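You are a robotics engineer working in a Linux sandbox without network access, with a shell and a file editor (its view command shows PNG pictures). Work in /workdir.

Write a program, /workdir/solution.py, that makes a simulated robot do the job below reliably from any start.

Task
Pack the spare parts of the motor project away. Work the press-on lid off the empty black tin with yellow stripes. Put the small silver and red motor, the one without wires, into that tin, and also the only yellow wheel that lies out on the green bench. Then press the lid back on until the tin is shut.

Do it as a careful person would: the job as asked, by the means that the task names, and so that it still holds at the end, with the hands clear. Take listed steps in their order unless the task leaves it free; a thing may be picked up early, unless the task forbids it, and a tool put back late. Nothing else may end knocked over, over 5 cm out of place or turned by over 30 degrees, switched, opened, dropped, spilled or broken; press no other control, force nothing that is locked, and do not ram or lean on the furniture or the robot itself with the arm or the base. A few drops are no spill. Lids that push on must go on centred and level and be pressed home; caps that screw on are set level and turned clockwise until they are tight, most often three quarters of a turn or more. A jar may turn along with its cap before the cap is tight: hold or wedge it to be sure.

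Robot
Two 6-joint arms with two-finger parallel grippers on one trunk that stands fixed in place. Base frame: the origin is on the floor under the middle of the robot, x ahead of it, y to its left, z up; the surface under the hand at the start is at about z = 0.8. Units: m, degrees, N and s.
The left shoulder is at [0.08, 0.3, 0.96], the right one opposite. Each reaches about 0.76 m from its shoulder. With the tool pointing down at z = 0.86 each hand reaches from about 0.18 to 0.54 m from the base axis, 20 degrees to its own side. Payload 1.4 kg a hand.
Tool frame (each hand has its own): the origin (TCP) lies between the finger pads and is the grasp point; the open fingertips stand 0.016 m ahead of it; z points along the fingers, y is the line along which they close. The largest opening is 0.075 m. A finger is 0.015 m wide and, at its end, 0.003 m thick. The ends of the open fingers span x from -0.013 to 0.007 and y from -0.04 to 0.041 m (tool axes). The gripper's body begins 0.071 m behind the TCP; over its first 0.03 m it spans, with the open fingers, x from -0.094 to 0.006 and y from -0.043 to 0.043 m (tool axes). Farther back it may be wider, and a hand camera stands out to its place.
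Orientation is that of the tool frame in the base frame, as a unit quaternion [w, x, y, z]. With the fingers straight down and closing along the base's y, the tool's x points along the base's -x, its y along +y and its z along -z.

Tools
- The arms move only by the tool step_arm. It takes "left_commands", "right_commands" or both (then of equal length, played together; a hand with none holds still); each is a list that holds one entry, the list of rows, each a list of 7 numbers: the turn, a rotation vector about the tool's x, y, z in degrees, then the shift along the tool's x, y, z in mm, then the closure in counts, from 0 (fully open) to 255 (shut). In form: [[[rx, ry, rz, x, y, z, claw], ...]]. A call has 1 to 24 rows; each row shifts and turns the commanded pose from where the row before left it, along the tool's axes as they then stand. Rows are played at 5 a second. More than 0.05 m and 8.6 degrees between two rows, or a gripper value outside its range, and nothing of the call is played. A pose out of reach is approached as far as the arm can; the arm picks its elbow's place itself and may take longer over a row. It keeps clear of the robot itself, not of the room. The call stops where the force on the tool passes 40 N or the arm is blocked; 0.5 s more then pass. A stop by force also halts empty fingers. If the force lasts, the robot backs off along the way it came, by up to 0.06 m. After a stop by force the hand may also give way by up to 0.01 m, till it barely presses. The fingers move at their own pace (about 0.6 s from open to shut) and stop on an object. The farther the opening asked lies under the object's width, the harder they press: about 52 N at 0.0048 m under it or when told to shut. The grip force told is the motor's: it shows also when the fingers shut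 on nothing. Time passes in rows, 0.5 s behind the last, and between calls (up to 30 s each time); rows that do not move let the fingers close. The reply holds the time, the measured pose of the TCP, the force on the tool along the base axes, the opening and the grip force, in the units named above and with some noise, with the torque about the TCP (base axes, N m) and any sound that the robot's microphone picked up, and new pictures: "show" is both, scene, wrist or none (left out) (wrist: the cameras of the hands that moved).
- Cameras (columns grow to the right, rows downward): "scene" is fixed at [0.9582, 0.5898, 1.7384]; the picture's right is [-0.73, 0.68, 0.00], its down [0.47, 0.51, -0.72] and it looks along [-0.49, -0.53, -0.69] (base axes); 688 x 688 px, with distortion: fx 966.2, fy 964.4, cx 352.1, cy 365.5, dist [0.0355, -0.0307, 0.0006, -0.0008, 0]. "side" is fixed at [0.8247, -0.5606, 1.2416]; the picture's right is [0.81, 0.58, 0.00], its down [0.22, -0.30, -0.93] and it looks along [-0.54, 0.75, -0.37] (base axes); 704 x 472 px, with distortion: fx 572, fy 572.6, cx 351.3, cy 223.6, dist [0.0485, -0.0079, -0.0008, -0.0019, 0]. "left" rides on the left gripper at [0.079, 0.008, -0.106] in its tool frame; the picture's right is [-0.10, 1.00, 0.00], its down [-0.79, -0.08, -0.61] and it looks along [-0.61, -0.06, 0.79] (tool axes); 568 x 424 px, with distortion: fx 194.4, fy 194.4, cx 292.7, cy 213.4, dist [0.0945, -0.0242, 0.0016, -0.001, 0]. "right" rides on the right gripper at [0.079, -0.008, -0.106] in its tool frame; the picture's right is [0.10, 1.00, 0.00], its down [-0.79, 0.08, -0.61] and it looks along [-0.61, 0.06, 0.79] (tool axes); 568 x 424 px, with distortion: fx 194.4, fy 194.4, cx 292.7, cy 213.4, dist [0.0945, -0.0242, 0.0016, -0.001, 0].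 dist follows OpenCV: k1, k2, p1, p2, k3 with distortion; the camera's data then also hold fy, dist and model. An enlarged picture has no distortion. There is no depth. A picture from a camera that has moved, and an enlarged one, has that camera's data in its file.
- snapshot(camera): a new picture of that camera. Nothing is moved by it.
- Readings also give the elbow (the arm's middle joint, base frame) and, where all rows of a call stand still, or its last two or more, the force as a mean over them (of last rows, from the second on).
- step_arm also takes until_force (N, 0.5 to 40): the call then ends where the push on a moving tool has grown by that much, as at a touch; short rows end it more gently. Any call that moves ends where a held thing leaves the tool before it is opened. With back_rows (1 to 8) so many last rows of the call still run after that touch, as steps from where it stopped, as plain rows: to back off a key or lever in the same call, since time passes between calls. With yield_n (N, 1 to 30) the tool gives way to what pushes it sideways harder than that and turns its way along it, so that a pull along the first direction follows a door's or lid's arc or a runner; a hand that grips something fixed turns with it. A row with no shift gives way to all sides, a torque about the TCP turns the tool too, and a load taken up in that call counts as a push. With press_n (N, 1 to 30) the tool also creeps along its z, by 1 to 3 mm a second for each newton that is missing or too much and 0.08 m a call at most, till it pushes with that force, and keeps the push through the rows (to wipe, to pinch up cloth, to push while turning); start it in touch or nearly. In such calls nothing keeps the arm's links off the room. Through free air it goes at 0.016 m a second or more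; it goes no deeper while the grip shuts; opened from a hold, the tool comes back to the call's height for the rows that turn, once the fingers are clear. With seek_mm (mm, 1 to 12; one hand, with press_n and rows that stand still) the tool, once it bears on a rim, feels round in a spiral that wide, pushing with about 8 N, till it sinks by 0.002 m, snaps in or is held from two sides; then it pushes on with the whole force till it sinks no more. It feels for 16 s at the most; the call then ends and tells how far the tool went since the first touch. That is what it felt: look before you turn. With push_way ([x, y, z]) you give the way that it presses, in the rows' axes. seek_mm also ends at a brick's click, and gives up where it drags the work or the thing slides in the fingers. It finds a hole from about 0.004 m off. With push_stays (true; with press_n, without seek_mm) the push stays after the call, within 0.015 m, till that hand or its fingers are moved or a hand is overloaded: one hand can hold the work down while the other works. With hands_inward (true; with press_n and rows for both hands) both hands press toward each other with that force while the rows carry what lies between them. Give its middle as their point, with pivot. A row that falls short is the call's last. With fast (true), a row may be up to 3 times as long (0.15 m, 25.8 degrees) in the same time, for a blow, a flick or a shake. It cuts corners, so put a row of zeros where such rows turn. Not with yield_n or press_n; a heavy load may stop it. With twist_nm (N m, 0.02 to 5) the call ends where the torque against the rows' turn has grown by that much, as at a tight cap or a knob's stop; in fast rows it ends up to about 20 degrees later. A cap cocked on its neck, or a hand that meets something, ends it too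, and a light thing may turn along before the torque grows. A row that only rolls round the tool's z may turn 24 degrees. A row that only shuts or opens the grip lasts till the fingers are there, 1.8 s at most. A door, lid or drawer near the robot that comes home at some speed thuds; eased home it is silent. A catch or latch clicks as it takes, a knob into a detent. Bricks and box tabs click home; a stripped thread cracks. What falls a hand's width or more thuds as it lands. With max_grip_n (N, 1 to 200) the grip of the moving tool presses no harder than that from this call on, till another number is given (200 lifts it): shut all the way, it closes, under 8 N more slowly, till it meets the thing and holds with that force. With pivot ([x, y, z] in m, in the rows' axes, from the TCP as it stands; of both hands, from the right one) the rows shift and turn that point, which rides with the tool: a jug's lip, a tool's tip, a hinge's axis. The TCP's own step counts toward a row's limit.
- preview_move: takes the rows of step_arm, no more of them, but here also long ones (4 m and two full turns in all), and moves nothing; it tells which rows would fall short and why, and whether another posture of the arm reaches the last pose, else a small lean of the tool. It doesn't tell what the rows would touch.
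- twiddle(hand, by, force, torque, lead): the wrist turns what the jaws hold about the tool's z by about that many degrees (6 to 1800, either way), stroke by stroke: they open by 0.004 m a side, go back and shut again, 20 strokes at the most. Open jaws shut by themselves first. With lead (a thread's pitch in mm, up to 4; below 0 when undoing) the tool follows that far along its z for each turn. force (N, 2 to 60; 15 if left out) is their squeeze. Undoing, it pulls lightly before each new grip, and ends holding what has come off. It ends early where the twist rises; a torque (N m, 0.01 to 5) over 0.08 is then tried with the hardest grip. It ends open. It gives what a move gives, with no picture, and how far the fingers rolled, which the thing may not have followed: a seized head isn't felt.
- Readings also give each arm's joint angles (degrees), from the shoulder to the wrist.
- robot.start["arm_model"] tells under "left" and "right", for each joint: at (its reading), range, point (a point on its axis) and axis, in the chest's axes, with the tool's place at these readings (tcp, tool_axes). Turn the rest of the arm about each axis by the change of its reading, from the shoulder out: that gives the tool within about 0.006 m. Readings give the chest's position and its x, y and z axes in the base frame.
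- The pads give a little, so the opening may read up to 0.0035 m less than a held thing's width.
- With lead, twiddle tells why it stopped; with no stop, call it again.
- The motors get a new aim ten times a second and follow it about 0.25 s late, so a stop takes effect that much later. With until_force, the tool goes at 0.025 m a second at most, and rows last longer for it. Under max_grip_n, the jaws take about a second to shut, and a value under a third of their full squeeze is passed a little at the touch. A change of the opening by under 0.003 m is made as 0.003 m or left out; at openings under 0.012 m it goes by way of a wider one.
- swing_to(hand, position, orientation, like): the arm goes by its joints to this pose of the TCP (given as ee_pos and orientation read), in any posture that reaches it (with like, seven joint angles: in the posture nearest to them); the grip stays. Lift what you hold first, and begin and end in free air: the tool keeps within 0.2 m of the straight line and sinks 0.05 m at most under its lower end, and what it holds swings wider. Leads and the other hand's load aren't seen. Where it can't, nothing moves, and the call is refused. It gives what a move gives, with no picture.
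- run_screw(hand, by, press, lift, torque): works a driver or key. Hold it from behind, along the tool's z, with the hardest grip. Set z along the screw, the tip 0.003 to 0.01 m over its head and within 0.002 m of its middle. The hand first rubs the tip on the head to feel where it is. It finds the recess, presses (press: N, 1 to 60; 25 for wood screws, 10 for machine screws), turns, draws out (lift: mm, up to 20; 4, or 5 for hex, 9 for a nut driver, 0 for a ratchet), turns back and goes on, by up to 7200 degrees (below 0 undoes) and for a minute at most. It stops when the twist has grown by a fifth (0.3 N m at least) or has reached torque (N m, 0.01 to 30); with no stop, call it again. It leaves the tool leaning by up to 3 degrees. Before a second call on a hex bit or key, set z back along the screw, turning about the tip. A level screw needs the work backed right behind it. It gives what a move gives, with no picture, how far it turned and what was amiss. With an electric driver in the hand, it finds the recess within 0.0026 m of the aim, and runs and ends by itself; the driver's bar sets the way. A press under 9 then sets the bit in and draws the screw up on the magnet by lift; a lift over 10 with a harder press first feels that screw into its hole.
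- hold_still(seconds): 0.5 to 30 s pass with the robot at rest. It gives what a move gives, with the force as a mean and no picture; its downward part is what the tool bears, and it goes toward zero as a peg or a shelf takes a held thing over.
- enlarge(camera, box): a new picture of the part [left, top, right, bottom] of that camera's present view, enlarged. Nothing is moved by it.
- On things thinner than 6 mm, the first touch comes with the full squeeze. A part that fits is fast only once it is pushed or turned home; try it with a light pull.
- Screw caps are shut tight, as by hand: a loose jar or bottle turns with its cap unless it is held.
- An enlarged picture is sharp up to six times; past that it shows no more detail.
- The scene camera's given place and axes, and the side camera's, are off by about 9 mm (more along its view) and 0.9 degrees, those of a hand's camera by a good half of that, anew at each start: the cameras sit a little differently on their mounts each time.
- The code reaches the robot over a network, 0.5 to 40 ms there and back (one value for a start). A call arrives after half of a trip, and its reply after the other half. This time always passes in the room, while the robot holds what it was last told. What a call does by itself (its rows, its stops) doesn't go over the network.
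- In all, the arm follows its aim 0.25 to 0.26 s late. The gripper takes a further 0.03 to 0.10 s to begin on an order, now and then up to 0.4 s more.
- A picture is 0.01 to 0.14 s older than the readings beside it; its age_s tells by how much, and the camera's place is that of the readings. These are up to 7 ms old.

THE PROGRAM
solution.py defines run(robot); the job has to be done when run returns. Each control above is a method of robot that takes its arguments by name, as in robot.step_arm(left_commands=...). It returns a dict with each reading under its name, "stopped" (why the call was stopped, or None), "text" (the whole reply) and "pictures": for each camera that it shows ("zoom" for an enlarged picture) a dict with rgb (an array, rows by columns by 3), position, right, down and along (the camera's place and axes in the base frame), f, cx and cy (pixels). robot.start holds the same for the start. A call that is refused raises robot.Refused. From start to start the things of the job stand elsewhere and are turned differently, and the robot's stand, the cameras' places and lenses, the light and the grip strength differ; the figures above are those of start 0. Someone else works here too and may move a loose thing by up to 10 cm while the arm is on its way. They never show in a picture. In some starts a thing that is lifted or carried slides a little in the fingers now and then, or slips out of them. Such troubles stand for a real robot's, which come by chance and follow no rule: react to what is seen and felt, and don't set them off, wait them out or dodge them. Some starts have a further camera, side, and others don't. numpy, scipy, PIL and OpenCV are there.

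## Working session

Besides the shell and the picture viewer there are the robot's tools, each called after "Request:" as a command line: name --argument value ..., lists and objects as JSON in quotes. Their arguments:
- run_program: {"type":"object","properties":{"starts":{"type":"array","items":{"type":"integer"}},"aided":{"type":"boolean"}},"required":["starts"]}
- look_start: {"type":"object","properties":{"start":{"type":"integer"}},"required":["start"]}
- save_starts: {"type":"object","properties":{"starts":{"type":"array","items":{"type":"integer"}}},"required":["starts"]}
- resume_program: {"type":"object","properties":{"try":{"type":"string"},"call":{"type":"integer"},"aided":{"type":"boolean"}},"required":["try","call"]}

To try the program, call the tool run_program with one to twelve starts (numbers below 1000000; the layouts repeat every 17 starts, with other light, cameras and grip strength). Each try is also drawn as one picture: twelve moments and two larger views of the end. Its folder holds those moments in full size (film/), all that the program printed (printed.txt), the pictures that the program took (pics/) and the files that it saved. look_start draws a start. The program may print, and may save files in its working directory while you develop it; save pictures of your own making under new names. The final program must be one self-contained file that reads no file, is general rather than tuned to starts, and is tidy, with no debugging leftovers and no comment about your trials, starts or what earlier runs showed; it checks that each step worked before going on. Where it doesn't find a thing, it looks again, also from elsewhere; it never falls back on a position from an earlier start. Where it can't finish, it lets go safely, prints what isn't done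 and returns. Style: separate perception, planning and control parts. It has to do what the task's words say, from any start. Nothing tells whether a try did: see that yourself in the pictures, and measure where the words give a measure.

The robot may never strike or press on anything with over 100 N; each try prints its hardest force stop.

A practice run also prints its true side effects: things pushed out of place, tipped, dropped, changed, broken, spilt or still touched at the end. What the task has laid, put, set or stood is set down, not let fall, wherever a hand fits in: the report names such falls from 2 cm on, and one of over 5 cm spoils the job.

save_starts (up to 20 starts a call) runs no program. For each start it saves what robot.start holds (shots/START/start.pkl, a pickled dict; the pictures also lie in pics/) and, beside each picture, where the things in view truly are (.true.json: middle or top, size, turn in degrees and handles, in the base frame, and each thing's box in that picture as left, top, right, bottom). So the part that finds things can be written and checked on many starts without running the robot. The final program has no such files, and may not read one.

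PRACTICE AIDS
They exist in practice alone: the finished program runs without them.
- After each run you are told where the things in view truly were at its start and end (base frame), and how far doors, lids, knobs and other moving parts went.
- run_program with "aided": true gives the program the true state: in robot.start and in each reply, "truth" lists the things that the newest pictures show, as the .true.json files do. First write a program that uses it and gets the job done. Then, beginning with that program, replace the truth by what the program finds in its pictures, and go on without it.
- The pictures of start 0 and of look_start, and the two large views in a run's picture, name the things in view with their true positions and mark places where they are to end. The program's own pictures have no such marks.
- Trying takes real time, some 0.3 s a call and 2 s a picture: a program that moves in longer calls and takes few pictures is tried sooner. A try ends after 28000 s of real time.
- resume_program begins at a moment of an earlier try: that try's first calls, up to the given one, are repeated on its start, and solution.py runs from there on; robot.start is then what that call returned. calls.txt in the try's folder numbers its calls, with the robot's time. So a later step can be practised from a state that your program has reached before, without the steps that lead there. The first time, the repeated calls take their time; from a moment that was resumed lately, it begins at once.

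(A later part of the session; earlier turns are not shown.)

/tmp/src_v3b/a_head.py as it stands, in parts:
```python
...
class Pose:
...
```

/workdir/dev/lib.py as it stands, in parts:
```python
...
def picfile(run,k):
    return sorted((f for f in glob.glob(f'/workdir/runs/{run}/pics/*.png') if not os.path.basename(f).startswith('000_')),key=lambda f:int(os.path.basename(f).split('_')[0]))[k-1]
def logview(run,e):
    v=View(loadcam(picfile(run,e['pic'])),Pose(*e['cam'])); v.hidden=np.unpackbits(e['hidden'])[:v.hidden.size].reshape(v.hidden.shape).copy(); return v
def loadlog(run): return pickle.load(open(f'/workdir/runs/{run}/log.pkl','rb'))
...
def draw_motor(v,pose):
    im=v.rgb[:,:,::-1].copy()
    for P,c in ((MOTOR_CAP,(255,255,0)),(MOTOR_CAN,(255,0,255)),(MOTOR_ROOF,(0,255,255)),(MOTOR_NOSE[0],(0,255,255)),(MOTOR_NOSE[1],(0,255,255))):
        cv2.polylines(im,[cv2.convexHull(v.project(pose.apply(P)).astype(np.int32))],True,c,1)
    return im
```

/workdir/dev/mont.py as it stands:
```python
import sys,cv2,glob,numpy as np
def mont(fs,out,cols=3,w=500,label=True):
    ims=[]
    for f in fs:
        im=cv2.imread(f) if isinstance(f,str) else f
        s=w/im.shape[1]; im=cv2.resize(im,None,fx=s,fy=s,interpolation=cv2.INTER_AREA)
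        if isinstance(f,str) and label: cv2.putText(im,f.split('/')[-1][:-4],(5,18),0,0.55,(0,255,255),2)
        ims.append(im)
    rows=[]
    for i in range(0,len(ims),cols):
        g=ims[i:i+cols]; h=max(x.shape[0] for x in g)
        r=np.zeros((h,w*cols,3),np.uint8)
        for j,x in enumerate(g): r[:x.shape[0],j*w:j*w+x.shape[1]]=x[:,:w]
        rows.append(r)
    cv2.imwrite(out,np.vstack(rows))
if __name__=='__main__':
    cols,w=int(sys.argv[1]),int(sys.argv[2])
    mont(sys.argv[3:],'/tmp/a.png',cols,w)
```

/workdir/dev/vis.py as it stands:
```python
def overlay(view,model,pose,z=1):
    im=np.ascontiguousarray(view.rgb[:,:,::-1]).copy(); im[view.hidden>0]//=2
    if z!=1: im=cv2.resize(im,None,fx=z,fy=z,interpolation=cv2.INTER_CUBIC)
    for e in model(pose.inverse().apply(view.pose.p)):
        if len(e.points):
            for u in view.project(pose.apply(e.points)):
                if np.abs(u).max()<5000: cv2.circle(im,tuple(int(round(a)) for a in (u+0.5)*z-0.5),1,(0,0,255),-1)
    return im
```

Request:
run_program --starts '[108,107,104,100,103,106]'

```text
start 108: the program ran to its end; ended at 338 s after 343 calls; force stops 0; side effects: none; picture: runs/039_start108/film.png
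truly, at the start (base frame, m): empty wax polish tin middle [0.393, -0.05, 0.835], turned 11.0 degrees; spare motor middle [0.465, -0.102, 0.808], turned -90.0 degrees; push-on toy wheel middle [0.524, 0.163, 0.803], turned 3.0 degrees; wood offcut middle [0.58, -0.39, 0.805], turned -75.0 degrees; lid middle [0.393, -0.05, 0.873], turned 11.0 degrees; lolly stick middle [0.553, 0.475, 0.801], turned -92.0 degrees; white motor lead middle [0.614, -0.202, 0.809]; wood offcut middle [0.565, -0.48, 0.805], turned -35.0 degrees; blue motor lead middle [0.633, -0.206, 0.809]; sawn pine block middle [0.65, -0.335, 0.81], turned 5.0 degrees; wired motor middle [0.625, -0.173, 0.808], turned 90.0 degrees; lolly stick middle [0.575, 0.49, 0.801], turned -87.0 degrees; hot glue stick middle [0.629, 0.431, 0.803], turned -171.0 degrees; hot glue stick middle [0.646, 0.415, 0.803], turned 177.0 degrees; hot glue stick middle [0.667, 0.42, 0.803], turned 4.0 degrees; red push-in terminal middle [0.707, -0.259, 0.809], turned to 0.0 degrees (shut 0.0, open 90.0)
truly, at the end (base frame, m): empty wax polish tin middle [0.379, -0.052, 0.835], turned -3.0 degrees; lolly stick middle [0.553, 0.475, 0.801], turned -92.0 degrees; wood offcut middle [0.58, -0.39, 0.805], turned -75.0 degrees; wood offcut middle [0.565, -0.48, 0.805], turned -35.0 degrees; lolly stick middle [0.575, 0.49, 0.801], turned -87.0 degrees; lid middle [0.379, -0.052, 0.873], turned 5.0 degrees; hot glue stick middle [0.629, 0.431, 0.803], turned -171.0 degrees; sawn pine block middle [0.65, -0.335, 0.81], turned 5.0 degrees; hot glue stick middle [0.646, 0.415, 0.803], turned 177.0 degrees; white motor lead middle [0.614, -0.202, 0.809]; hot glue stick middle [0.667, 0.42, 0.803], turned 4.0 degrees; blue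 motor lead middle [0.633, -0.206, 0.809]; sanding block middle [0.61, -0.58, 0.815], turned -10.0 degrees; wired motor middle [0.625, -0.173, 0.808], turned 90.0 degrees; wood offcut middle [0.675, -0.47, 0.804], turned 5.0 degrees; plywood base board middle [0.61, 0.65, 0.804], turned -86.0 degrees
truly, parts that move: red push-in terminal turns from 0 (shut) to 90 (open) degrees: 0 at the start, 0 to 0 on the way, 0 at the end; black push-in terminal turns from 0 (shut) to 90 (open) degrees: 0 at the start, 0 to 0 on the way, 0 at the end; battery box switch slides from 0 (shut) to 8 (open) mm: -0 at the start, -0 to -0 on the way, -0 at the end; red spare motor shaft turns from 0 (shut) to 360 (open) degrees: 0 at the start, 0 to 0.6 on the way, 0.6 at the end; pinwheel pin turns from 0 (shut) to 360 (open) degrees: 0 at the start, 0 to 0 on the way, 0 at the end; wired motor shaft turns from 0 (shut) to 360 (open) degrees: 0 at the start, 0 to 0 on the way, 0 at the end
00 foot 98 flank 70 mouth 77
[311]   line_up tin h 83.8 err [-0.5 -0.1 -0.3] [ 0.2 -0.1  0. ]
[312]     see lid #94 [382.2 -60.4 882.6] lean 0.3 loose_dot 100 loose_top 100 loose_foot 75
[312]   lid in hand [ 2.56 -0.69 15.56] 0.3 19
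[325]     see tin #95 [381.3 -60.5 799.1] lean 0.1 rim 100 band 100 foot 98 flank 65 dot 100
[325]   seat offset [ 0.14 -0.66  4.3 ]
[328]     see tin #96 [381.4 -61.6 802.4] lean 0.5 rim 51 band 100 foot 95 flank 56 lid 100 dot 88
[328]   lid offset [0.26 0.33 0.88]
[335]   press 5 [ 0.26  0.67 72.43]
[336]   press 12 [ 0.35 -0.07 71.62]
[337]     heard snap
[337]   press 18 [-0.25 -0.57 70.17]
[341]     see tin #97 [379.7 -60.3 799.7] lean 0.4 rim 100 band 100 foot 95 flank 69 dot 100
[341]   lid offset [ 0.21  0.11 -0.25]
[341] DONE pressing the lid on
The parts are packed and the tin is shut.
calls 343 t 337.6 looks 70 place: n 31 iters 0.7 unsettled 0
................................................................................................................................................................................................................................................................................................................................................................................................................................................................................................................................................................................................................................................................................................................................................................................................................................................................................................................................................................................................................................................................................................................................................................................................................................................................................................................................................................................................................................................................................................................................................................................................................................................................

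start 107: the program ran to its end; ended at 305 s after 320 calls; force stops 0; side effects: none; picture: runs/039_start107/film.png
truly, at the start (base frame, m): empty wax polish tin middle [0.412, 0.15, 0.835], turned 4.0 degrees; spare motor middle [0.415, -0.102, 0.808], turned -90.0 degrees; push-on toy wheel middle [0.448, 0.243, 0.803], turned -22.0 degrees; lid middle [0.412, 0.15, 0.873], turned 4.0 degrees; wood offcut middle [0.53, -0.39, 0.805], turned -75.0 degrees; white motor lead middle [0.564, -0.202, 0.809]; sawn pine block middle [0.6, -0.335, 0.81], turned 5.0 degrees; lolly stick middle [0.503, 0.475, 0.801], turned -92.0 degrees; blue motor lead middle [0.583, -0.206, 0.809]; wood offcut middle [0.515, -0.48, 0.805], turned -35.0 degrees; wired motor middle [0.575, -0.173, 0.808], turned 90.0 degrees; lolly stick middle [0.525, 0.49, 0.801], turned -87.0 degrees; hot glue stick middle [0.596, 0.415, 0.803], turned 177.0 degrees; hot glue stick middle [0.617, 0.42, 0.803], turned 4.0 degrees; red push-in terminal middle [0.657, -0.259, 0.809], turned to 0.0 degrees (shut 0.0, open 90.0); black push-in terminal middle [0.657, -0.241, 0.809], turned to 0.0 degrees (shut 0.0, open 90.0)
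truly, at the end (base frame, m): empty wax polish tin middle [0.414, 0.148, 0.835], turned 0.0 degrees; lid middle [0.414, 0.148, 0.873], turned -9.0 degrees; lolly stick middle [0.503, 0.475, 0.801], turned -92.0 degrees; wood offcut middle [0.53, -0.39, 0.805], turned -75.0 degrees; wood offcut middle [0.515, -0.48, 0.805], turned -35.0 degrees; lolly stick middle [0.525, 0.49, 0.801], turned -87.0 degrees; hot glue stick middle [0.579, 0.431, 0.803], turned -171.0 degrees; hot glue stick middle [0.596, 0.415, 0.803], turned 177.0 degrees; sawn pine block middle [0.6, -0.335, 0.81], turned 5.0 degrees; hot glue stick middle [0.617, 0.42, 0.803], turned 4.0 degrees; blue motor lead middle [0.583, -0.206, 0.809]; sanding block middle [0.56, -0.58, 0.815], turned -10.0 degrees; wired motor middle [0.575, -0.173, 0.808], turned 90.0 degrees; wood offcut middle [0.625, -0.47, 0.804], turned 5.0 degrees; red push-in terminal middle [0.657, -0.259, 0.809], turned to 0.0 degrees (shut 0.0, open 90.0); black push-in terminal middle [0.657, -0.241, 0.809], turned to 0.0 degrees (shut 0.0, open 90.0)
truly, parts that move: red push-in terminal turns from 0 (shut) to 90 (open) degrees: 0 at the start, 0 to 0 on the way, 0 at the end; black push-in terminal turns from 0 (shut) to 90 (open) degrees: 0 at the start, 0 to 0 on the way, 0 at the end; battery box switch slides from 0 (shut) to 8 (open) mm: -0 at the start, -0 to -0 on the way, -0 at the end; red spare motor shaft turns from 0 (shut) to 360 (open) degrees: 0 at the start, -2.4 to 0 on the way, -2.4 at the end; pinwheel pin turns from 0 (shut) to 360 (open) degrees: 0 at the start, 0 to 0 on the way, 0 at the end
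10.3 148.9 803. ] lean 0.1 rim 92 band 100 foot 88 flank 56 dot 100
[288]   seat offset [-1.34  0.1   5.02]
[297]     see tin #90 [411.  149.  802.8] lean 0.2 rim 94 band 100 foot 83 flank 60 dot 100
[297]   seat offset [-1.25  0.16  2.79]
[303]     see tin #91 [411.4 149.  802.9] lean 0.1 rim 92 band 100 foot 83 flank 56 dot 100
[303]   seat offset [-0.21  0.34  2.36]
[306]     see tin #92 [411.7 149.9 803.7] lean 0.0 rim 93 band 100 foot 86 flank 55 dot 100
[306]   lid offset [-0.26  0.22  1.53]
[312]   press 5 [-0.33 -0.35 73.17]
[313]   press 12 [-1.16 -0.35 71.86]
[314]     heard snap
[314]   press 18 [-1.61  0.7  70.24]
[318]     see tin #93 [410.8 148.8 803.8] lean 0.1 rim 94 band 100 foot 86 flank 59 dot 100
[318]   lid offset [-0.84  0.31  0.79]
[318] DONE pressing the lid on
The parts are packed and the tin is shut.
calls 320 t 304.5 looks 69 place: n 33 iters 0.7 unsettled 1
.............................................................................................................................................................................................................................................................................................................................................................................................................................................................................................................................................................................................................................................................................................................................................................................................................................................................................................................................................................................................................................................................................................................................................................................................................................................................................................................................................................................................................................................................................................................................................................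...................................................................................................

start 104: the program ran to its end; ended at 455 s after 528 calls; force stops 0; side effects: none; picture: runs/039_start104/film.png
truly, at the start (base frame, m): empty wax polish tin middle [0.468, 0.175, 0.835], turned -108.0 degrees; spare motor middle [0.465, -0.102, 0.808], turned -90.0 degrees; push-on toy wheel middle [0.386, 0.205, 0.803], turned -153.0 degrees; lid middle [0.468, 0.175, 0.873], turned -108.0 degrees; red spare motor shaft middle [0.465, -0.121, 0.807], turned to 0.0 degrees (shut 0.0, open 360.0); wood offcut middle [0.58, -0.39, 0.805], turned -75.0 degrees; white motor lead middle [0.614, -0.202, 0.809]; lolly stick middle [0.553, 0.475, 0.801], turned -92.0 degrees; wood offcut middle [0.565, -0.48, 0.805], turned -35.0 degrees; blue motor lead middle [0.633, -0.206, 0.809]; sawn pine block middle [0.65, -0.335, 0.81], turned 5.0 degrees; wired motor middle [0.625, -0.173, 0.808], turned 90.0 degrees; lolly stick middle [0.575, 0.49, 0.801], turned -87.0 degrees; hot glue stick middle [0.646, 0.415, 0.803], turned 177.0 degrees; hot glue stick middle [0.667, 0.42, 0.803], turned 4.0 degrees; red push-in terminal middle [0.707, -0.259, 0.809], turned to 0.0 degrees (shut 0.0, open 90.0)
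truly, at the end (base frame, m): empty wax polish tin middle [0.468, 0.175, 0.835], turned -108.0 degrees; lid middle [0.468, 0.175, 0.873], turned -36.0 degrees; lolly stick middle [0.553, 0.475, 0.801], turned -92.0 degrees; wood offcut middle [0.58, -0.39, 0.805], turned -75.0 degrees; wood offcut middle [0.565, -0.48, 0.805], turned -35.0 degrees; lolly stick middle [0.575, 0.49, 0.801], turned -87.0 degrees; hot glue stick middle [0.629, 0.431, 0.803], turned -171.0 degrees; sawn pine block middle [0.65, -0.335, 0.81], turned 5.0 degrees; hot glue stick middle [0.646, 0.415, 0.803], turned 177.0 degrees; hot glue stick middle [0.667, 0.42, 0.803], turned 4.0 degrees; sanding block middle [0.61, -0.58, 0.815], turned -10.0 degrees; wired motor middle [0.625, -0.173, 0.808], turned 90.0 degrees; wood offcut middle [0.675, -0.47, 0.804], turned 5.0 degrees; red push-in terminal middle [0.707, -0.259, 0.809], turned to 0.0 degrees (shut 0.0, open 90.0); plywood base board middle [0.61, 0.65, 0.804], turned -86.0 degrees; black push-in terminal middle [0.707, -0.241, 0.809], turned to 0.0 degrees (shut 0.0, open 90.0)
truly, parts that move: red spare motor shaft turns from 0 (shut) to 360 (open) degrees: 0 at the start, 0 to 0 on the way, -0 at the end; red push-in terminal turns from 0 (shut) to 90 (open) degrees: 0 at the start, 0 to 0 on the way, 0 at the end; black push-in terminal turns from 0 (shut) to 90 (open) degrees: 0 at the start, 0 to 0 on the way, 0 at the end; battery box switch slides from 0 (shut) to 8 (open) mm: -0 at the start, -0 to -0 on the way, -0 at the end; pinwheel pin turns from 0 (shut) to 360 (open) degrees: 0 at the start, 0 to 0 on the way, 0 at the end; wired motor shaft turns from 0 (shut) to 360 (open) degrees: 0 at the start, 0 to 0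 on the way, 0 at the end
lean 0.2 loose_dot 100 loose_top 100 loose_foot 97
[490]   lid in hand [ 3.14 -0.59 17.26] 0.2 21
[503]     see tin #232 [466.4 173.9 802.1] lean 0.1 rim 83 band 100 foot 90 flank 87 dot 100
[503]   seat offset [-0.65 -0.4   5.07]
[511]     see tin #233 [466.6 173.6 801.9] lean 0.0 rim 95 band 100 foot 88 flank 85 dot 100
[511]   seat offset [0.36 0.46 3.1 ]
[514]     see tin #234 [466.8 174.  802.6] lean 0.1 rim 90 band 100 foot 85 flank 86 dot 100
[514]   lid offset [ 0.22 -0.15  1.04]
[520]   press 5 [ 1.18  2.66 75.61]
[521]   press 12 [ 0.51  3.84 73.9 ]
[522]     heard snap
[522]   press 18 [-0.84  3.79 71.69]
[526]     see tin #235 [466.  172.8 802.3] lean 0.1 rim 92 band 100 foot 88 flank 86 lid 100 dot 100
[526]   lid offset [-0.11 -0.17  0.22]
[526] DONE pressing the lid on
The parts are packed and the tin is shut.
calls 528 t 455.4 looks 173 place: n 35 iters 0.7 unsettled 0
...................................................................................................................................................................................................................................................................................................................................................................................................................................................................................................................................................................................................................................................................................................................................................................................................................................................................................................................................................................................................................................................................................................................................................................................................................................................................................................................................................................................................................................................................................................................................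.............................................................................................................................

start 100: the program ran to its end; ended at 298 s after 314 calls; force stops 0; side effects: none; picture: runs/039_start100/film.png
truly, at the start (base frame, m): empty wax polish tin middle [0.471, 0.061, 0.835], turned 35.0 degrees; spare motor middle [0.415, -0.102, 0.808], turned -90.0 degrees; push-on toy wheel middle [0.43, 0.313, 0.803], turned -123.0 degrees; wood offcut middle [0.53, -0.39, 0.805], turned -75.0 degrees; white motor lead middle [0.564, -0.202, 0.809]; sawn pine block middle [0.6, -0.335, 0.81], turned 5.0 degrees; lolly stick middle [0.503, 0.475, 0.801], turned -92.0 degrees; blue motor lead middle [0.583, -0.206, 0.809]; wood offcut middle [0.515, -0.48, 0.805], turned -35.0 degrees; wired motor middle [0.575, -0.173, 0.808], turned 90.0 degrees; hot glue stick middle [0.579, 0.431, 0.803], turned -171.0 degrees; lolly stick middle [0.525, 0.49, 0.801], turned -87.0 degrees; hot glue stick middle [0.596, 0.415, 0.803], turned 177.0 degrees; lid middle [0.471, 0.061, 0.873], turned 35.0 degrees; hot glue stick middle [0.617, 0.42, 0.803], turned 4.0 degrees; red push-in terminal middle [0.657, -0.259, 0.809], turned to 0.0 degrees (shut 0.0, open 90.0)
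truly, at the end (base frame, m): empty wax polish tin middle [0.471, 0.061, 0.835], turned 33.0 degrees; wood offcut middle [0.53, -0.39, 0.805], turned -75.0 degrees; lolly stick middle [0.503, 0.475, 0.801], turned -92.0 degrees; wood offcut middle [0.515, -0.48, 0.805], turned -35.0 degrees; lolly stick middle [0.525, 0.49, 0.801], turned -87.0 degrees; hot glue stick middle [0.579, 0.431, 0.803], turned -171.0 degrees; sawn pine block middle [0.6, -0.335, 0.81], turned 5.0 degrees; hot glue stick middle [0.596, 0.415, 0.803], turned 177.0 degrees; white motor lead middle [0.564, -0.202, 0.809]; hot glue stick middle [0.617, 0.42, 0.803], turned 4.0 degrees; blue motor lead middle [0.583, -0.206, 0.809]; sanding block middle [0.56, -0.58, 0.815], turned -10.0 degrees; wood offcut middle [0.625, -0.47, 0.804], turned 5.0 degrees; wired motor middle [0.575, -0.173, 0.808], turned 90.0 degrees; lid middle [0.471, 0.061, 0.873], turned 12.0 degrees; red push-in terminal middle [0.657, -0.259, 0.809], turned to 0.0 degrees (shut 0.0, open 90.0)
truly, parts that move: red push-in terminal turns from 0 (shut) to 90 (open) degrees: 0 at the start, 0 to 0 on the way, 0 at the end; black push-in terminal turns from 0 (shut) to 90 (open) degrees: 0 at the start, 0 to 0 on the way, 0 at the end; battery box switch slides from 0 (shut) to 8 (open) mm: -0 at the start, -0 to -0 on the way, -0 at the end; red spare motor shaft turns from 0 (shut) to 360 (open) degrees: 0 at the start, 0 to 0 on the way, 0 at the end; pinwheel pin turns from 0 (shut) to 360 (open) degrees: 0 at the start, 0 to 0 on the way, 0 at the end; wired motor shaft turns from 0 (shut) to 360 (open) degrees: 0 at the start, 0 to 0 on the way, 0 at the end
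74]     see lid #85 [474.2  63.8 886.1] lean 0.5 loose_dot 100 loose_top 81 loose_foot 89
[274]   lid in hand [ 2.42  0.49 16.89] 0.5 20
[288]     see tin #86 [472.9  61.5 803.1] lean 0.1 rim 83 band 100 foot 86 flank 100 dot 100
[288]   seat offset [-0.84  1.31  5.16]
[292]     see tin #87 [472.6  61.8 802.2] lean 0.0 rim 83 band 100 foot 93 flank 100 dot 100
[292]   seat offset [ 0.06 -0.45  4.22]
[295]     see tin #88 [472.6  61.9 805.4] lean 0.5 rim 56 band 100 foot 83 flank 84 lid 75 dot 77
[295]   lid offset [ 0.58 -0.61  0.45]
[307]   press 5 [-1.86 -1.07 72.44]
[308]     heard snap
[308]   press 12 [-3.26 -1.36 70.21]
[312]     see tin #89 [472.9  63.3 802.7] lean 0.5 rim 82 band 100 foot 88 flank 95 dot 100
[312]   lid offset [ 0.12 -0.28 -0.47]
[312] DONE pressing the lid on
The parts are packed and the tin is shut.
calls 314 t 297.5 looks 66 place: n 30 iters 0.7 unsettled 1
.............................................................................................................................................................................................................................................................................................................................................................................................................................................................................................................................................................................................................................................................................................................................................................................................................................................................................................................................................................................................................................................................................................................................................................................................................................................................................................................................................................................................................................................................................................................................................................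...................................................................................................

start 103: the program ran to its end; ended at 261 s after 321 calls; force stops 0; side effects: none; picture: runs/039_start103/film.png
truly, at the start (base frame, m): empty wax polish tin middle [0.416, -0.048, 0.835], turned 78.0 degrees; spare motor middle [0.515, -0.102, 0.808], turned -90.0 degrees; push-on toy wheel middle [0.561, 0.326, 0.803], turned 132.0 degrees; lid middle [0.416, -0.048, 0.873], turned 78.0 degrees; wood offcut middle [0.63, -0.39, 0.805], turned -75.0 degrees; lolly stick middle [0.603, 0.475, 0.801], turned -92.0 degrees; white motor lead middle [0.664, -0.202, 0.809]; wood offcut middle [0.615, -0.48, 0.805], turned -35.0 degrees; blue motor lead middle [0.683, -0.206, 0.809]; lolly stick middle [0.625, 0.49, 0.801], turned -87.0 degrees; sawn pine block middle [0.7, -0.335, 0.81], turned 5.0 degrees; wired motor middle [0.675, -0.173, 0.808], turned 90.0 degrees; hot glue stick middle [0.679, 0.431, 0.803], turned -171.0 degrees; hot glue stick middle [0.696, 0.415, 0.803], turned 177.0 degrees; hot glue stick middle [0.717, 0.42, 0.803], turned 4.0 degrees; red push-in terminal middle [0.757, -0.259, 0.809], turned to 0.0 degrees (shut 0.0, open 90.0)
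truly, at the end (base frame, m): empty wax polish tin middle [0.414, -0.047, 0.835], turned 83.0 degrees; spare motor middle [0.477, -0.082, 0.808], turned -140.0 degrees; push-on toy wheel middle [0.561, 0.326, 0.803], turned 132.0 degrees; lid middle [0.376, -0.183, 0.802], turned 23.0 degrees; lolly stick middle [0.603, 0.475, 0.801], turned -92.0 degrees; wood offcut middle [0.63, -0.39, 0.805], turned -75.0 degrees; red spare motor shaft middle [0.464, -0.094, 0.807], turned to -0.0 degrees (shut 0.0, open 360.0); wood offcut middle [0.615, -0.48, 0.805], turned -35.0 degrees; lolly stick middle [0.625, 0.49, 0.801], turned -87.0 degrees; hot glue stick middle [0.679, 0.431, 0.803], turned -171.0 degrees; sawn pine block middle [0.7, -0.335, 0.81], turned 5.0 degrees; hot glue stick middle [0.696, 0.415, 0.803], turned 177.0 degrees; sanding block middle [0.66, -0.58, 0.815], turned -10.0 degrees; hot glue stick middle [0.717, 0.42, 0.803], turned 4.0 degrees; wired motor middle [0.675, -0.173, 0.808], turned 90.0 degrees; wood offcut middle [0.725, -0.47, 0.804], turned 5.0 degrees
truly, parts that move: red push-in terminal turns from 0 (shut) to 90 (open) degrees: 0 at the start, 0 to 0 on the way, 0 at the end; black push-in terminal turns from 0 (shut) to 90 (open) degrees: 0 at the start, 0 to 0 on the way, 0 at the end; battery box switch slides from 0 (shut) to 8 (open) mm: -0 at the start, -0 to -0 on the way, -0 at the end; red spare motor shaft turns from 0 (shut) to 360 (open) degrees: 0 at the start, 0 to 0 on the way, -0 at the end; pinwheel pin turns from 0 (shut) to 360 (open) degrees: 0 at the start, 0 to 0 on the way, 0 at the end
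 tin #96 None None None
[294]     see tin #98 None None None
[295]     see tin #99 None None None
[296]     see tin #100 None None None
[298]     see tin #102 [415.1 -43.  812.8] lean 5.0 rim 82 band 90 foot 80 flank 64 mouth 96
[300]     see motor #104 [474.8 -98.1 802.7] lean 0.0 cap 76 outline 83
Setback: the motor is out of reach
[306]     see tin #106 None None None
[307]     see tin #107 None None None
[308]     see tin #108 None None None
[310]     see tin #110 None None None
[311]     see tin #111 None None None
[312]     see tin #112 None None None
[314]     see tin #114 [415.1 -43.  812.8] lean 5.0 rim 82 band 93 foot 78 flank 62 mouth 92
[316]     see motor #116 [474.6 -97.7 801.8] lean 0.0 cap 76 outline 83
Setback: the motor is out of reach
Not done: putting the motor in, putting the wheel in, pressing the lid on
calls 321 t 261.4 looks 79 place: n 16 iters 0.6 unsettled 5
.............................................................................................................................................................................................................................................................................................................................................................................................................................................................................................................................................................................................................................................................................................................................................................................................................................................................................................................................................................................................................................................................................................................................................................................................................................................................................................................................................................................................................................................................................................................................................................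...................................................................................................

start 106: the program ran to its end; ended at 301 s after 356 calls; force stops 0; side effects: none; picture: runs/039_start106/film.png
truly, at the start (base frame, m): empty wax polish tin middle [0.389, 0.058, 0.835], turned 91.0 degrees; spare motor middle [0.415, -0.152, 0.808], turned -90.0 degrees; push-on toy wheel middle [0.403, 0.174, 0.803], turned -45.0 degrees; white motor lead middle [0.564, -0.252, 0.809]; lolly stick middle [0.503, 0.425, 0.801], turned -92.0 degrees; blue motor lead middle [0.583, -0.256, 0.809]; wired motor middle [0.575, -0.223, 0.808], turned 90.0 degrees; lolly stick middle [0.525, 0.44, 0.801], turned -87.0 degrees; hot glue stick middle [0.579, 0.381, 0.803], turned -171.0 degrees; hot glue stick middle [0.596, 0.365, 0.803], turned 177.0 degrees; sawn pine block middle [0.6, -0.385, 0.81], turned 5.0 degrees; lid middle [0.389, 0.058, 0.873], turned 91.0 degrees; hot glue stick middle [0.617, 0.37, 0.803], turned 4.0 degrees; wood offcut middle [0.515, -0.53, 0.805], turned -35.0 degrees; red push-in terminal middle [0.657, -0.309, 0.809], turned to 0.0 degrees (shut 0.0, open 90.0); black push-in terminal middle [0.657, -0.291, 0.809], turned to 0.0 degrees (shut 0.0, open 90.0)
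truly, at the end (base frame, m): empty wax polish tin middle [0.389, 0.057, 0.835], turned 92.0 degrees; lolly stick middle [0.503, 0.425, 0.801], turned -92.0 degrees; lolly stick middle [0.525, 0.44, 0.801], turned -87.0 degrees; wood offcut middle [0.515, -0.53, 0.805], turned -35.0 degrees; hot glue stick middle [0.579, 0.381, 0.803], turned -171.0 degrees; white motor lead middle [0.564, -0.252, 0.809]; hot glue stick middle [0.596, 0.365, 0.803], turned 177.0 degrees; sawn pine block middle [0.6, -0.385, 0.81], turned 5.0 degrees; wired motor middle [0.575, -0.223, 0.808], turned 90.0 degrees; hot glue stick middle [0.617, 0.37, 0.803], turned 4.0 degrees; lid middle [0.389, 0.057, 0.873], turned 105.0 degrees; plywood base board middle [0.56, 0.6, 0.804], turned -86.0 degrees; red push-in terminal middle [0.657, -0.309, 0.809], turned to 0.0 degrees (shut 0.0, open 90.0); wood offcut middle [0.625, -0.52, 0.804], turned 5.0 degrees; black push-in terminal middle [0.657, -0.291, 0.809], turned to 0.0 degrees (shut 0.0, open 90.0); battery box switch middle [0.676, -0.3, 0.83], slid to -0.0 (shut 0.0, open 0.008)
truly, parts that move: red push-in terminal turns from 0 (shut) to 90 (open) degrees: 0 at the start, 0 to 0 on the way, 0 at the end; black push-in terminal turns from 0 (shut) to 90 (open) degrees: 0 at the start, 0 to 0 on the way, 0 at the end; battery box switch slides from 0 (shut) to 8 (open) mm: -0 at the start, -0 to -0 on the way, -0 at the end; pinwheel pin turns from 0 (shut) to 360 (open) degrees: 0 at the start, 0 to 0 on the way, 0 at the end; red spare motor shaft turns from 0 (shut) to 360 (open) degrees: 0 at the start, 0 to 0 on the way, -0 at the end; wired motor shaft turns from 0 (shut) to 360 (open) degrees: 0 at the start, 0 to 0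 on the way, 0 at the end; glue gun trigger slides from 0 (shut) to 12 (open) mm: -0 at the start, -0 to -0 on the way, -0 at the end
loose_dot 100 loose_top 78 loose_foot 89
[321]   lid in hand [ 4.93 -0.55 14.76] 1.5 21
[325]     see tin #170 [391.2  68.  799.2] lean 0.1 rim 98 band 100 foot 98 flank 100 dot 100
[325]   seat offset [-0.97  0.13  5.42]
[339]     see tin #171 [391.4  68.6 798.9] lean 0.1 rim 100 band 100 foot 98 flank 100 dot 100
[339]   seat offset [-0.65 -0.01  3.62]
[342]     see tin #172 [392.   68.7 799.3] lean 0.1 rim 99 band 100 foot 100 flank 100 dot 100
[342]   lid offset [ 0.1  -0.07  1.16]
[348]   press 5 [ 1.94 -0.95 75.63]
[349]   press 12 [ 1.77 -0.47 75.1 ]
[350]     heard snap
[350]   press 18 [ 0.64 -0.33 73.89]
[354]     see tin #173 [391.1  67.5 799.6] lean 0.1 rim 100 band 100 foot 100 flank 100 lid 69 dot 100
[354]   lid offset [-0.18  0.05  0.23]
[354] DONE pressing the lid on
The parts are packed and the tin is shut.
calls 356 t 301.4 looks 126 place: n 21 iters 0.7 unsettled 1
.......................................................................................................................................................................................................................................................................................................................................................................................................................................................................................................................................................................................................................................................................................................................................................................................................................................................................................................................................................................................................................................................................................................................................................................................................................................................................................................................................................................................................................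.........................................................................................................................................................................................................................................
```

```bash
cd /workdir && for s in 108 107 104 100 103 106; do echo == $s; grep "TEST\|Setback\|engage [mw]\|gripped [mw]\|DONE p" runs/039_start$s/printed.txt | cut -c1-110 | uniq | head -24; done; cd dev; cat > t4.py <<'EOF'
from lib import *
import re
ims=[]
for s in (108,107,104,100,103,106):
    run=f'039_start{s}'; txt=open(f'/workdir/runs/{run}/printed.txt').read()
    for m in re.finditer(r'\[(\d+)\] TEST DROP',txt):
        n=int(m.group(1)); f=glob.glob(f'/workdir/runs/{run}/pics/*.png')
        last=int(re.findall(r'#(\d+)',txt[:m.start()])[-1]); ims.append(cv2.imread(picfile(run,last+1)))
mont(ims,'/tmp/a.png',4,450)
EOF
python3 t4.py
```

```text
== 108
[57] engage motor right 180 0 171 [ 469.22 -131.72  800.  ]
[84]   gripped motor 0.019
[90] TEST DROP motor 0.07 0.0
Setback: test drop
[98] engage motor right 180 10 157 [ 461.15 -118.89  800.  ]
Setback: the hand met nothing where it should have
Setback: the motor is out of reach
[142] engage motor right 200 10 165 [ 462.42 -116.06  800.  ]
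[172]   gripped motor 0.0188
[190] DONE putting the motor in
[190] engage wheel left -20 20 187 [534.36 148.55 800.  ]
[206]   gripped wheel 0.0288
[211] TEST DROP wheel 0.042 0.0
Setback: test drop
[223] engage wheel left -100 38 162 [441.36  -1.72 800.  ]
[253]   gripped wheel 0.028
[280] DONE putting the wheel in
[341] DONE pressing the lid on
== 107
[88] engage motor right 0 10 181 [412.86 -99.81 800.  ]
[116]   gripped motor 0.019
[120] TEST DROP motor 0.042 0.0
Setback: test drop
[133] engage motor left 190 -20 158 [445.42  72.96 800.  ]
[151]   gripped motor 0.019
[170] DONE putting the motor in
[170] engage wheel left -20 20 189 [446.42 247.97 800.  ]
[186]   gripped wheel 0.0281
[190] TEST DROP wheel 0.07 0.0
Setback: test drop
[198] engage wheel left -90 38 173 [433.47 222.86 800.  ]
[225]   gripped wheel 0.0284
[250] DONE putting the wheel in
[318] DONE pressing the lid on
== 104
[59] engage motor left 190 38 169 [448.84 -94.12 800.  ]
Setback: the motor is not where it was
[75] engage motor left 160 38 156 [ 402.96 -130.42  800.  ]
Setback: the motor is not where it was
[113] engage motor left 160 38 145 [ 401.67 -129.38  800.  ]
Setback: the motor is not where it was
[155] engage motor left -10 -30 143 [ 401.93 -129.65  800.  ]
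[179]   gripped motor 0.019
[184] TEST DROP motor 0.028 0.0002
Setback: test drop
[200] engage motor left 0 -20 149 [438.13 114.99 800.  ]
[217]   gripped motor 0.019
[234] DONE putting the motor in
[234] engage wheel left 70 20 186 [367.83 210.5  800.  ]
[258]   gripped wheel 0.0286
[262] TEST DROP wheel 0.042 0.0
Setback: test drop
[270] engage wheel left -20 38 181 [375.67 215.66 800.  ]
[299]   gripped wheel 0.0281
Setback: the left arm was stopped: stopped in row 11 (left hand): the held thing left the tool; the commanded 
[433] DONE putting the wheel in
Setback: the left arm was stopped: stopped in row 10 (left hand): the held thing left the tool; the commanded 
[526] DONE pressing the lid on
== 100
[66] engage motor right 0 10 181 [427.02 -99.75 800.  ]
[92]   gripped motor 0.019
[97] TEST DROP motor 0.028 0.0
Setback: test drop
[105] engage motor right 0 30 168 [520.29 -62.61 800.  ]
[134]   gripped motor 0.019
[155] DONE putting the motor in
[155] engage wheel left 0 20 192 [438.73 316.75 800.  ]
[173]   gripped wheel 0.0294
[178] TEST DROP wheel 0.042 0.0
Setback: test drop
[186] engage wheel left -60 38 173 [454.24 139.75 800.  ]
[221]   gripped wheel 0.0281
[247] DONE putting the wheel in
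[312] DONE pressing the lid on
== 103
[185] engage motor right -10 30 172 [ 512.72 -116.71  800.  ]
[216]   gripped motor 0.0187
[220] TEST DROP motor 0.07 0.0
Setback: test drop
Setback: the motor is out of reach
== 106
[59] engage motor right 0 10 190 [ 428.29 -148.76  800.  ]
[78]   gripped motor 0.0189
[83] TEST DROP motor 0.036 0.0
Setback: test drop
[91] engage motor right 0 10 182 [446.36 -86.97 800.  ]
[108]   gripped motor 0.0189
[129] DONE putting the motor in
[129] engage wheel left -20 20 192 [419.59 177.49 800.  ]
[147]   gripped wheel 0.0291
[152] TEST DROP wheel 0.028 0.0
Setback: test drop
[287] DONE putting the wheel in
[354] DONE pressing the lid on
```

View /tmp/a.png

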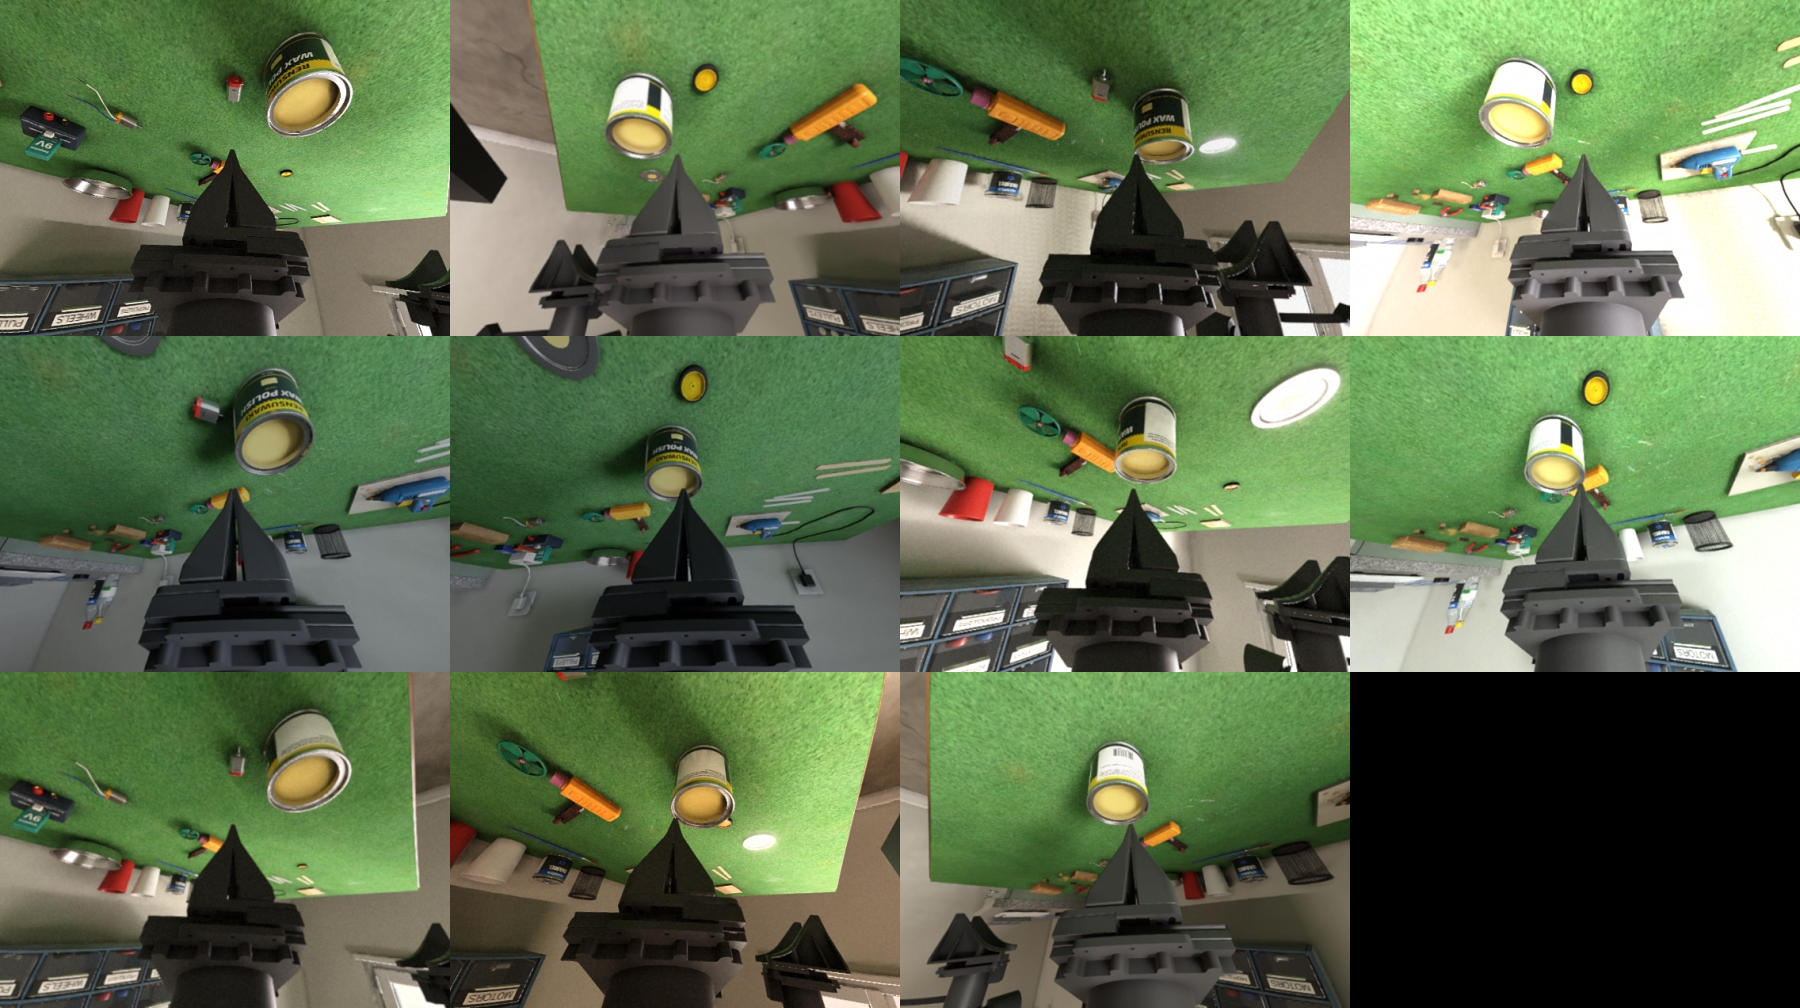

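```bash
cd /workdir && grep "pry\|heard\|Setback\|engage" runs/039_start103/printed.txt | cut -c1-150 | head -30; echo; awk '/^\[(9[89]|1[0-4][0-9])\]/' runs/039_start108/printed.txt | grep -v "see tin" | cut -c1-170 | head -24; echo;  awk '/^\[(7[5-9]|[89][0-9]|1[0-5][0-9])\]/' runs/039_start104/printed.txt | grep -v "see tin" | cut -c1-150 | head -44
```

```text
[18] engage tin right 60 20 44 [431.87 -36.04 800.  ]
[39]   pry h 70.4 latched True offset [ 0.54  0.88 -0.7 ]
[46]   pry w 70.1 push 69.1 full 68.6 tip 68.4 tip 68.4 tip 68.4 tip 68.2 True
[84]   pry h 70.3 latched True offset [0.14 0.02 0.01]
[87]   pry w 70.6 push 70.6 full 70.3 True
[92]   pry h 70.9 latched True offset [ 0.34  0.4  -0.43]
[95]     heard pop
[95]   pry w 70.1 push 70.6 full 69.1 False
[96]     heard snap
[121]   pry h 70.8 latched True offset [ 0.54  0.89 -0.71]
[126]     heard pop
[157]   pry h 69.8 latched False offset [17.59 22.45 -1.47]
[185] engage motor right -10 30 172 [ 512.72 -116.71  800.  ]
Setback: test drop
Setback: the motor is out of reach
Setback: the motor is out of reach
Setback: the motor is out of reach
Setback: the motor is out of reach
Setback: the motor is out of reach
Setback: the motor is out of reach

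[98]     see motor #32 [ 461.2 -118.9  793.8] lean 0.0 cap 83 outline 78
[98] engage motor right 180 10 157 [ 461.15 -118.89  800.  ]
[100]     see motor #33 [462.7 -89.3 792.9] lean 0.0 cap 91 outline 88
[103]     see motor #34 [462.5 -88.6 792.1] lean 0.0 cap 92 outline 88
[103]   line_up motor h 51.8 err [-1.  -0.2 -1.8] [-0.3  0.5 -0.6]
[109]     see motor #35 [462.3 -89.6 792.9] lean 0.0 cap 94 outline 84
[109]   line_up motor h 23.2 err [-2.1 -0.9  0.8] [-0.   0.4 -0.5]
[113]     touch z [11.5 11.3 11.2] xy [2.3 0.5] [2.2 0.5] eased [ 0.4  0.1 12.4]
[113]   floor 22.4
[114]     see motor #36 [462.8 -90.1 792.9] lean 0.0 cap 94 outline 85
[114]   at bench motor [-18.8  -1.7]
[127]     touch z [  2.1   0.4  -1.   -2.4  -5.1  -5.7  -8.6 -11.5 -13.4 -14.4 -18. ]
[142]     see motor #42 [ 462.4 -116.1  797.7] lean 0.0 cap 85 outline 78
[142] engage motor right 200 10 165 [ 462.42 -116.06  800.  ]
[144]     see motor #43 [459.8 -86.2 795.1] lean 0.0 cap 89 outline 91
[149]     see motor #44 [461.  -86.9 794.2] lean 0.0 cap 90 outline 90
[149]   line_up motor h 48.4 err [ 0.4 -2.5  1.6] [-0.1 -0.1 -0.6]

[75]     see motor #30 [ 403.  -130.4  800. ] lean 0.0 cap 79 outline 87
[75] engage motor left 160 38 156 [ 402.96 -130.42  800.  ]
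[77]     see motor #31 [ 415.7 -141.9  795.5] lean 0.0 cap 92 outline 75
[80]     see motor #32 [ 420.6 -139.5  797.8] lean 0.0 cap 93 outline 67
[80]   line_up motor h 48.5 err [6.4 1.8 1.5] [-0.1 -0.5  1.3]
[83]     see motor #33 [ 421.5 -140.9  798.8] lean 0.0 cap 92 outline 62
[83]   line_up motor h 23.1 err [0.8 0.1 0.9] [ 0.2  0.1 -1.4]
[90]     touch z [ 1.1 -0.5 -4.8 -5.7 -5.9 -6.1] xy [0.2 0.2] [ 0.8 -0.3] eased [ 1.1 -0.5 -5. ]
[90]   floor 5.0
[91]     see motor #34 [ 424.5 -140.6  799.4] lean 0.0 cap 89 outline 56
[91]   at bench motor [-12.6   1.1]
[100]     touch z [1.  1.2 1.3] xy [0.1 1. ] [ 2.1 -1.5] eased [1.1 0.1 1.7]
[100]   floor 3.7
[101]     see motor #35 None None None
[103]     see motor #37 None None None
[104]     see motor #38 None None None
[105]     see motor #39 None None None
[113]     see motor #43 [ 401.7 -129.4  796.4] lean 0.0 cap 79 outline 87
[113] engage motor left 160 38 145 [ 401.67 -129.38  800.  ]
[115]     see motor #44 [ 415.6 -141.9  795.6] lean 0.0 cap 93 outline 77
[119]     see motor #45 [ 420.3 -139.9  798.6] lean 0.0 cap 92 outline 68
[119]   line_up motor h 48.6 err [5.6 2.8 1.4] [ 0.4 -0.1 -0.2]
[122]     see motor #46 [ 423.6 -140.1  798.6] lean 0.0 cap 91 outline 66
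[122]   line_up motor h 22.4 err [ 3.4 -0.1  1.6] [ 0.4  0.3 -2.6]
[129]     touch z [-1.8 -2.7 -5.4 -5.5 -5.7 -6.1] xy [0.2 0.6] [ 0.4 -0.1] eased [ 1.   0.3 -5.2]
[129]   floor 4.8
[130]     see motor #47 [ 422.5 -140.   799.9] lean 0.0 cap 91 outline 55
[130]   at bench motor [-13.8   0.6]
[142]     touch z [ 4.4  4.3  3.2 -0.4 -2.6 -2.8 -2.9] xy [ 1.  -0.9] [ 2.4 -3. ] eased [ 1.9 -2.1  0.8]
[142]   floor 2.8
[143]     see motor #48 None None None
[145]     see motor #50 None None None
[146]     see motor #51 None None None
[147]     see motor #52 None None None
[155]     see motor #56 [ 401.9 -129.6  797.3] lean 0.0 cap 78 outline 87
[155] engage motor left -10 -30 143 [ 401.93 -129.65  800.  ]
[158]     see motor #57 [ 417.5 -148.8  798.3] lean 0.0 cap 72 outline 85
```

```bash
cd /workdir/dev; cat > t5.py <<'EOF'
from lib import *
ims=[]
for run,ks in (('039_start104',(31,32,33,34,35,48)),('039_start108',(35,36))):
    L={e['pic']:e for e in loadlog(run)}
    for k in ks:
        e=L[k]; v=logview(run,e); ims.append(draw_motor(v,Pose(*(e['fit'] or e['guess']))))
mont(ims,'/tmp/a.png',4,450)
EOF
python3 t5.py; sed -n '/^\[10[0-9]\|^\[11[0-9]\|^\[12[0-9]/p' ../runs/039_start108/printed.txt | grep -i "text" | cut -c1-250
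```

```text
(no output)
```

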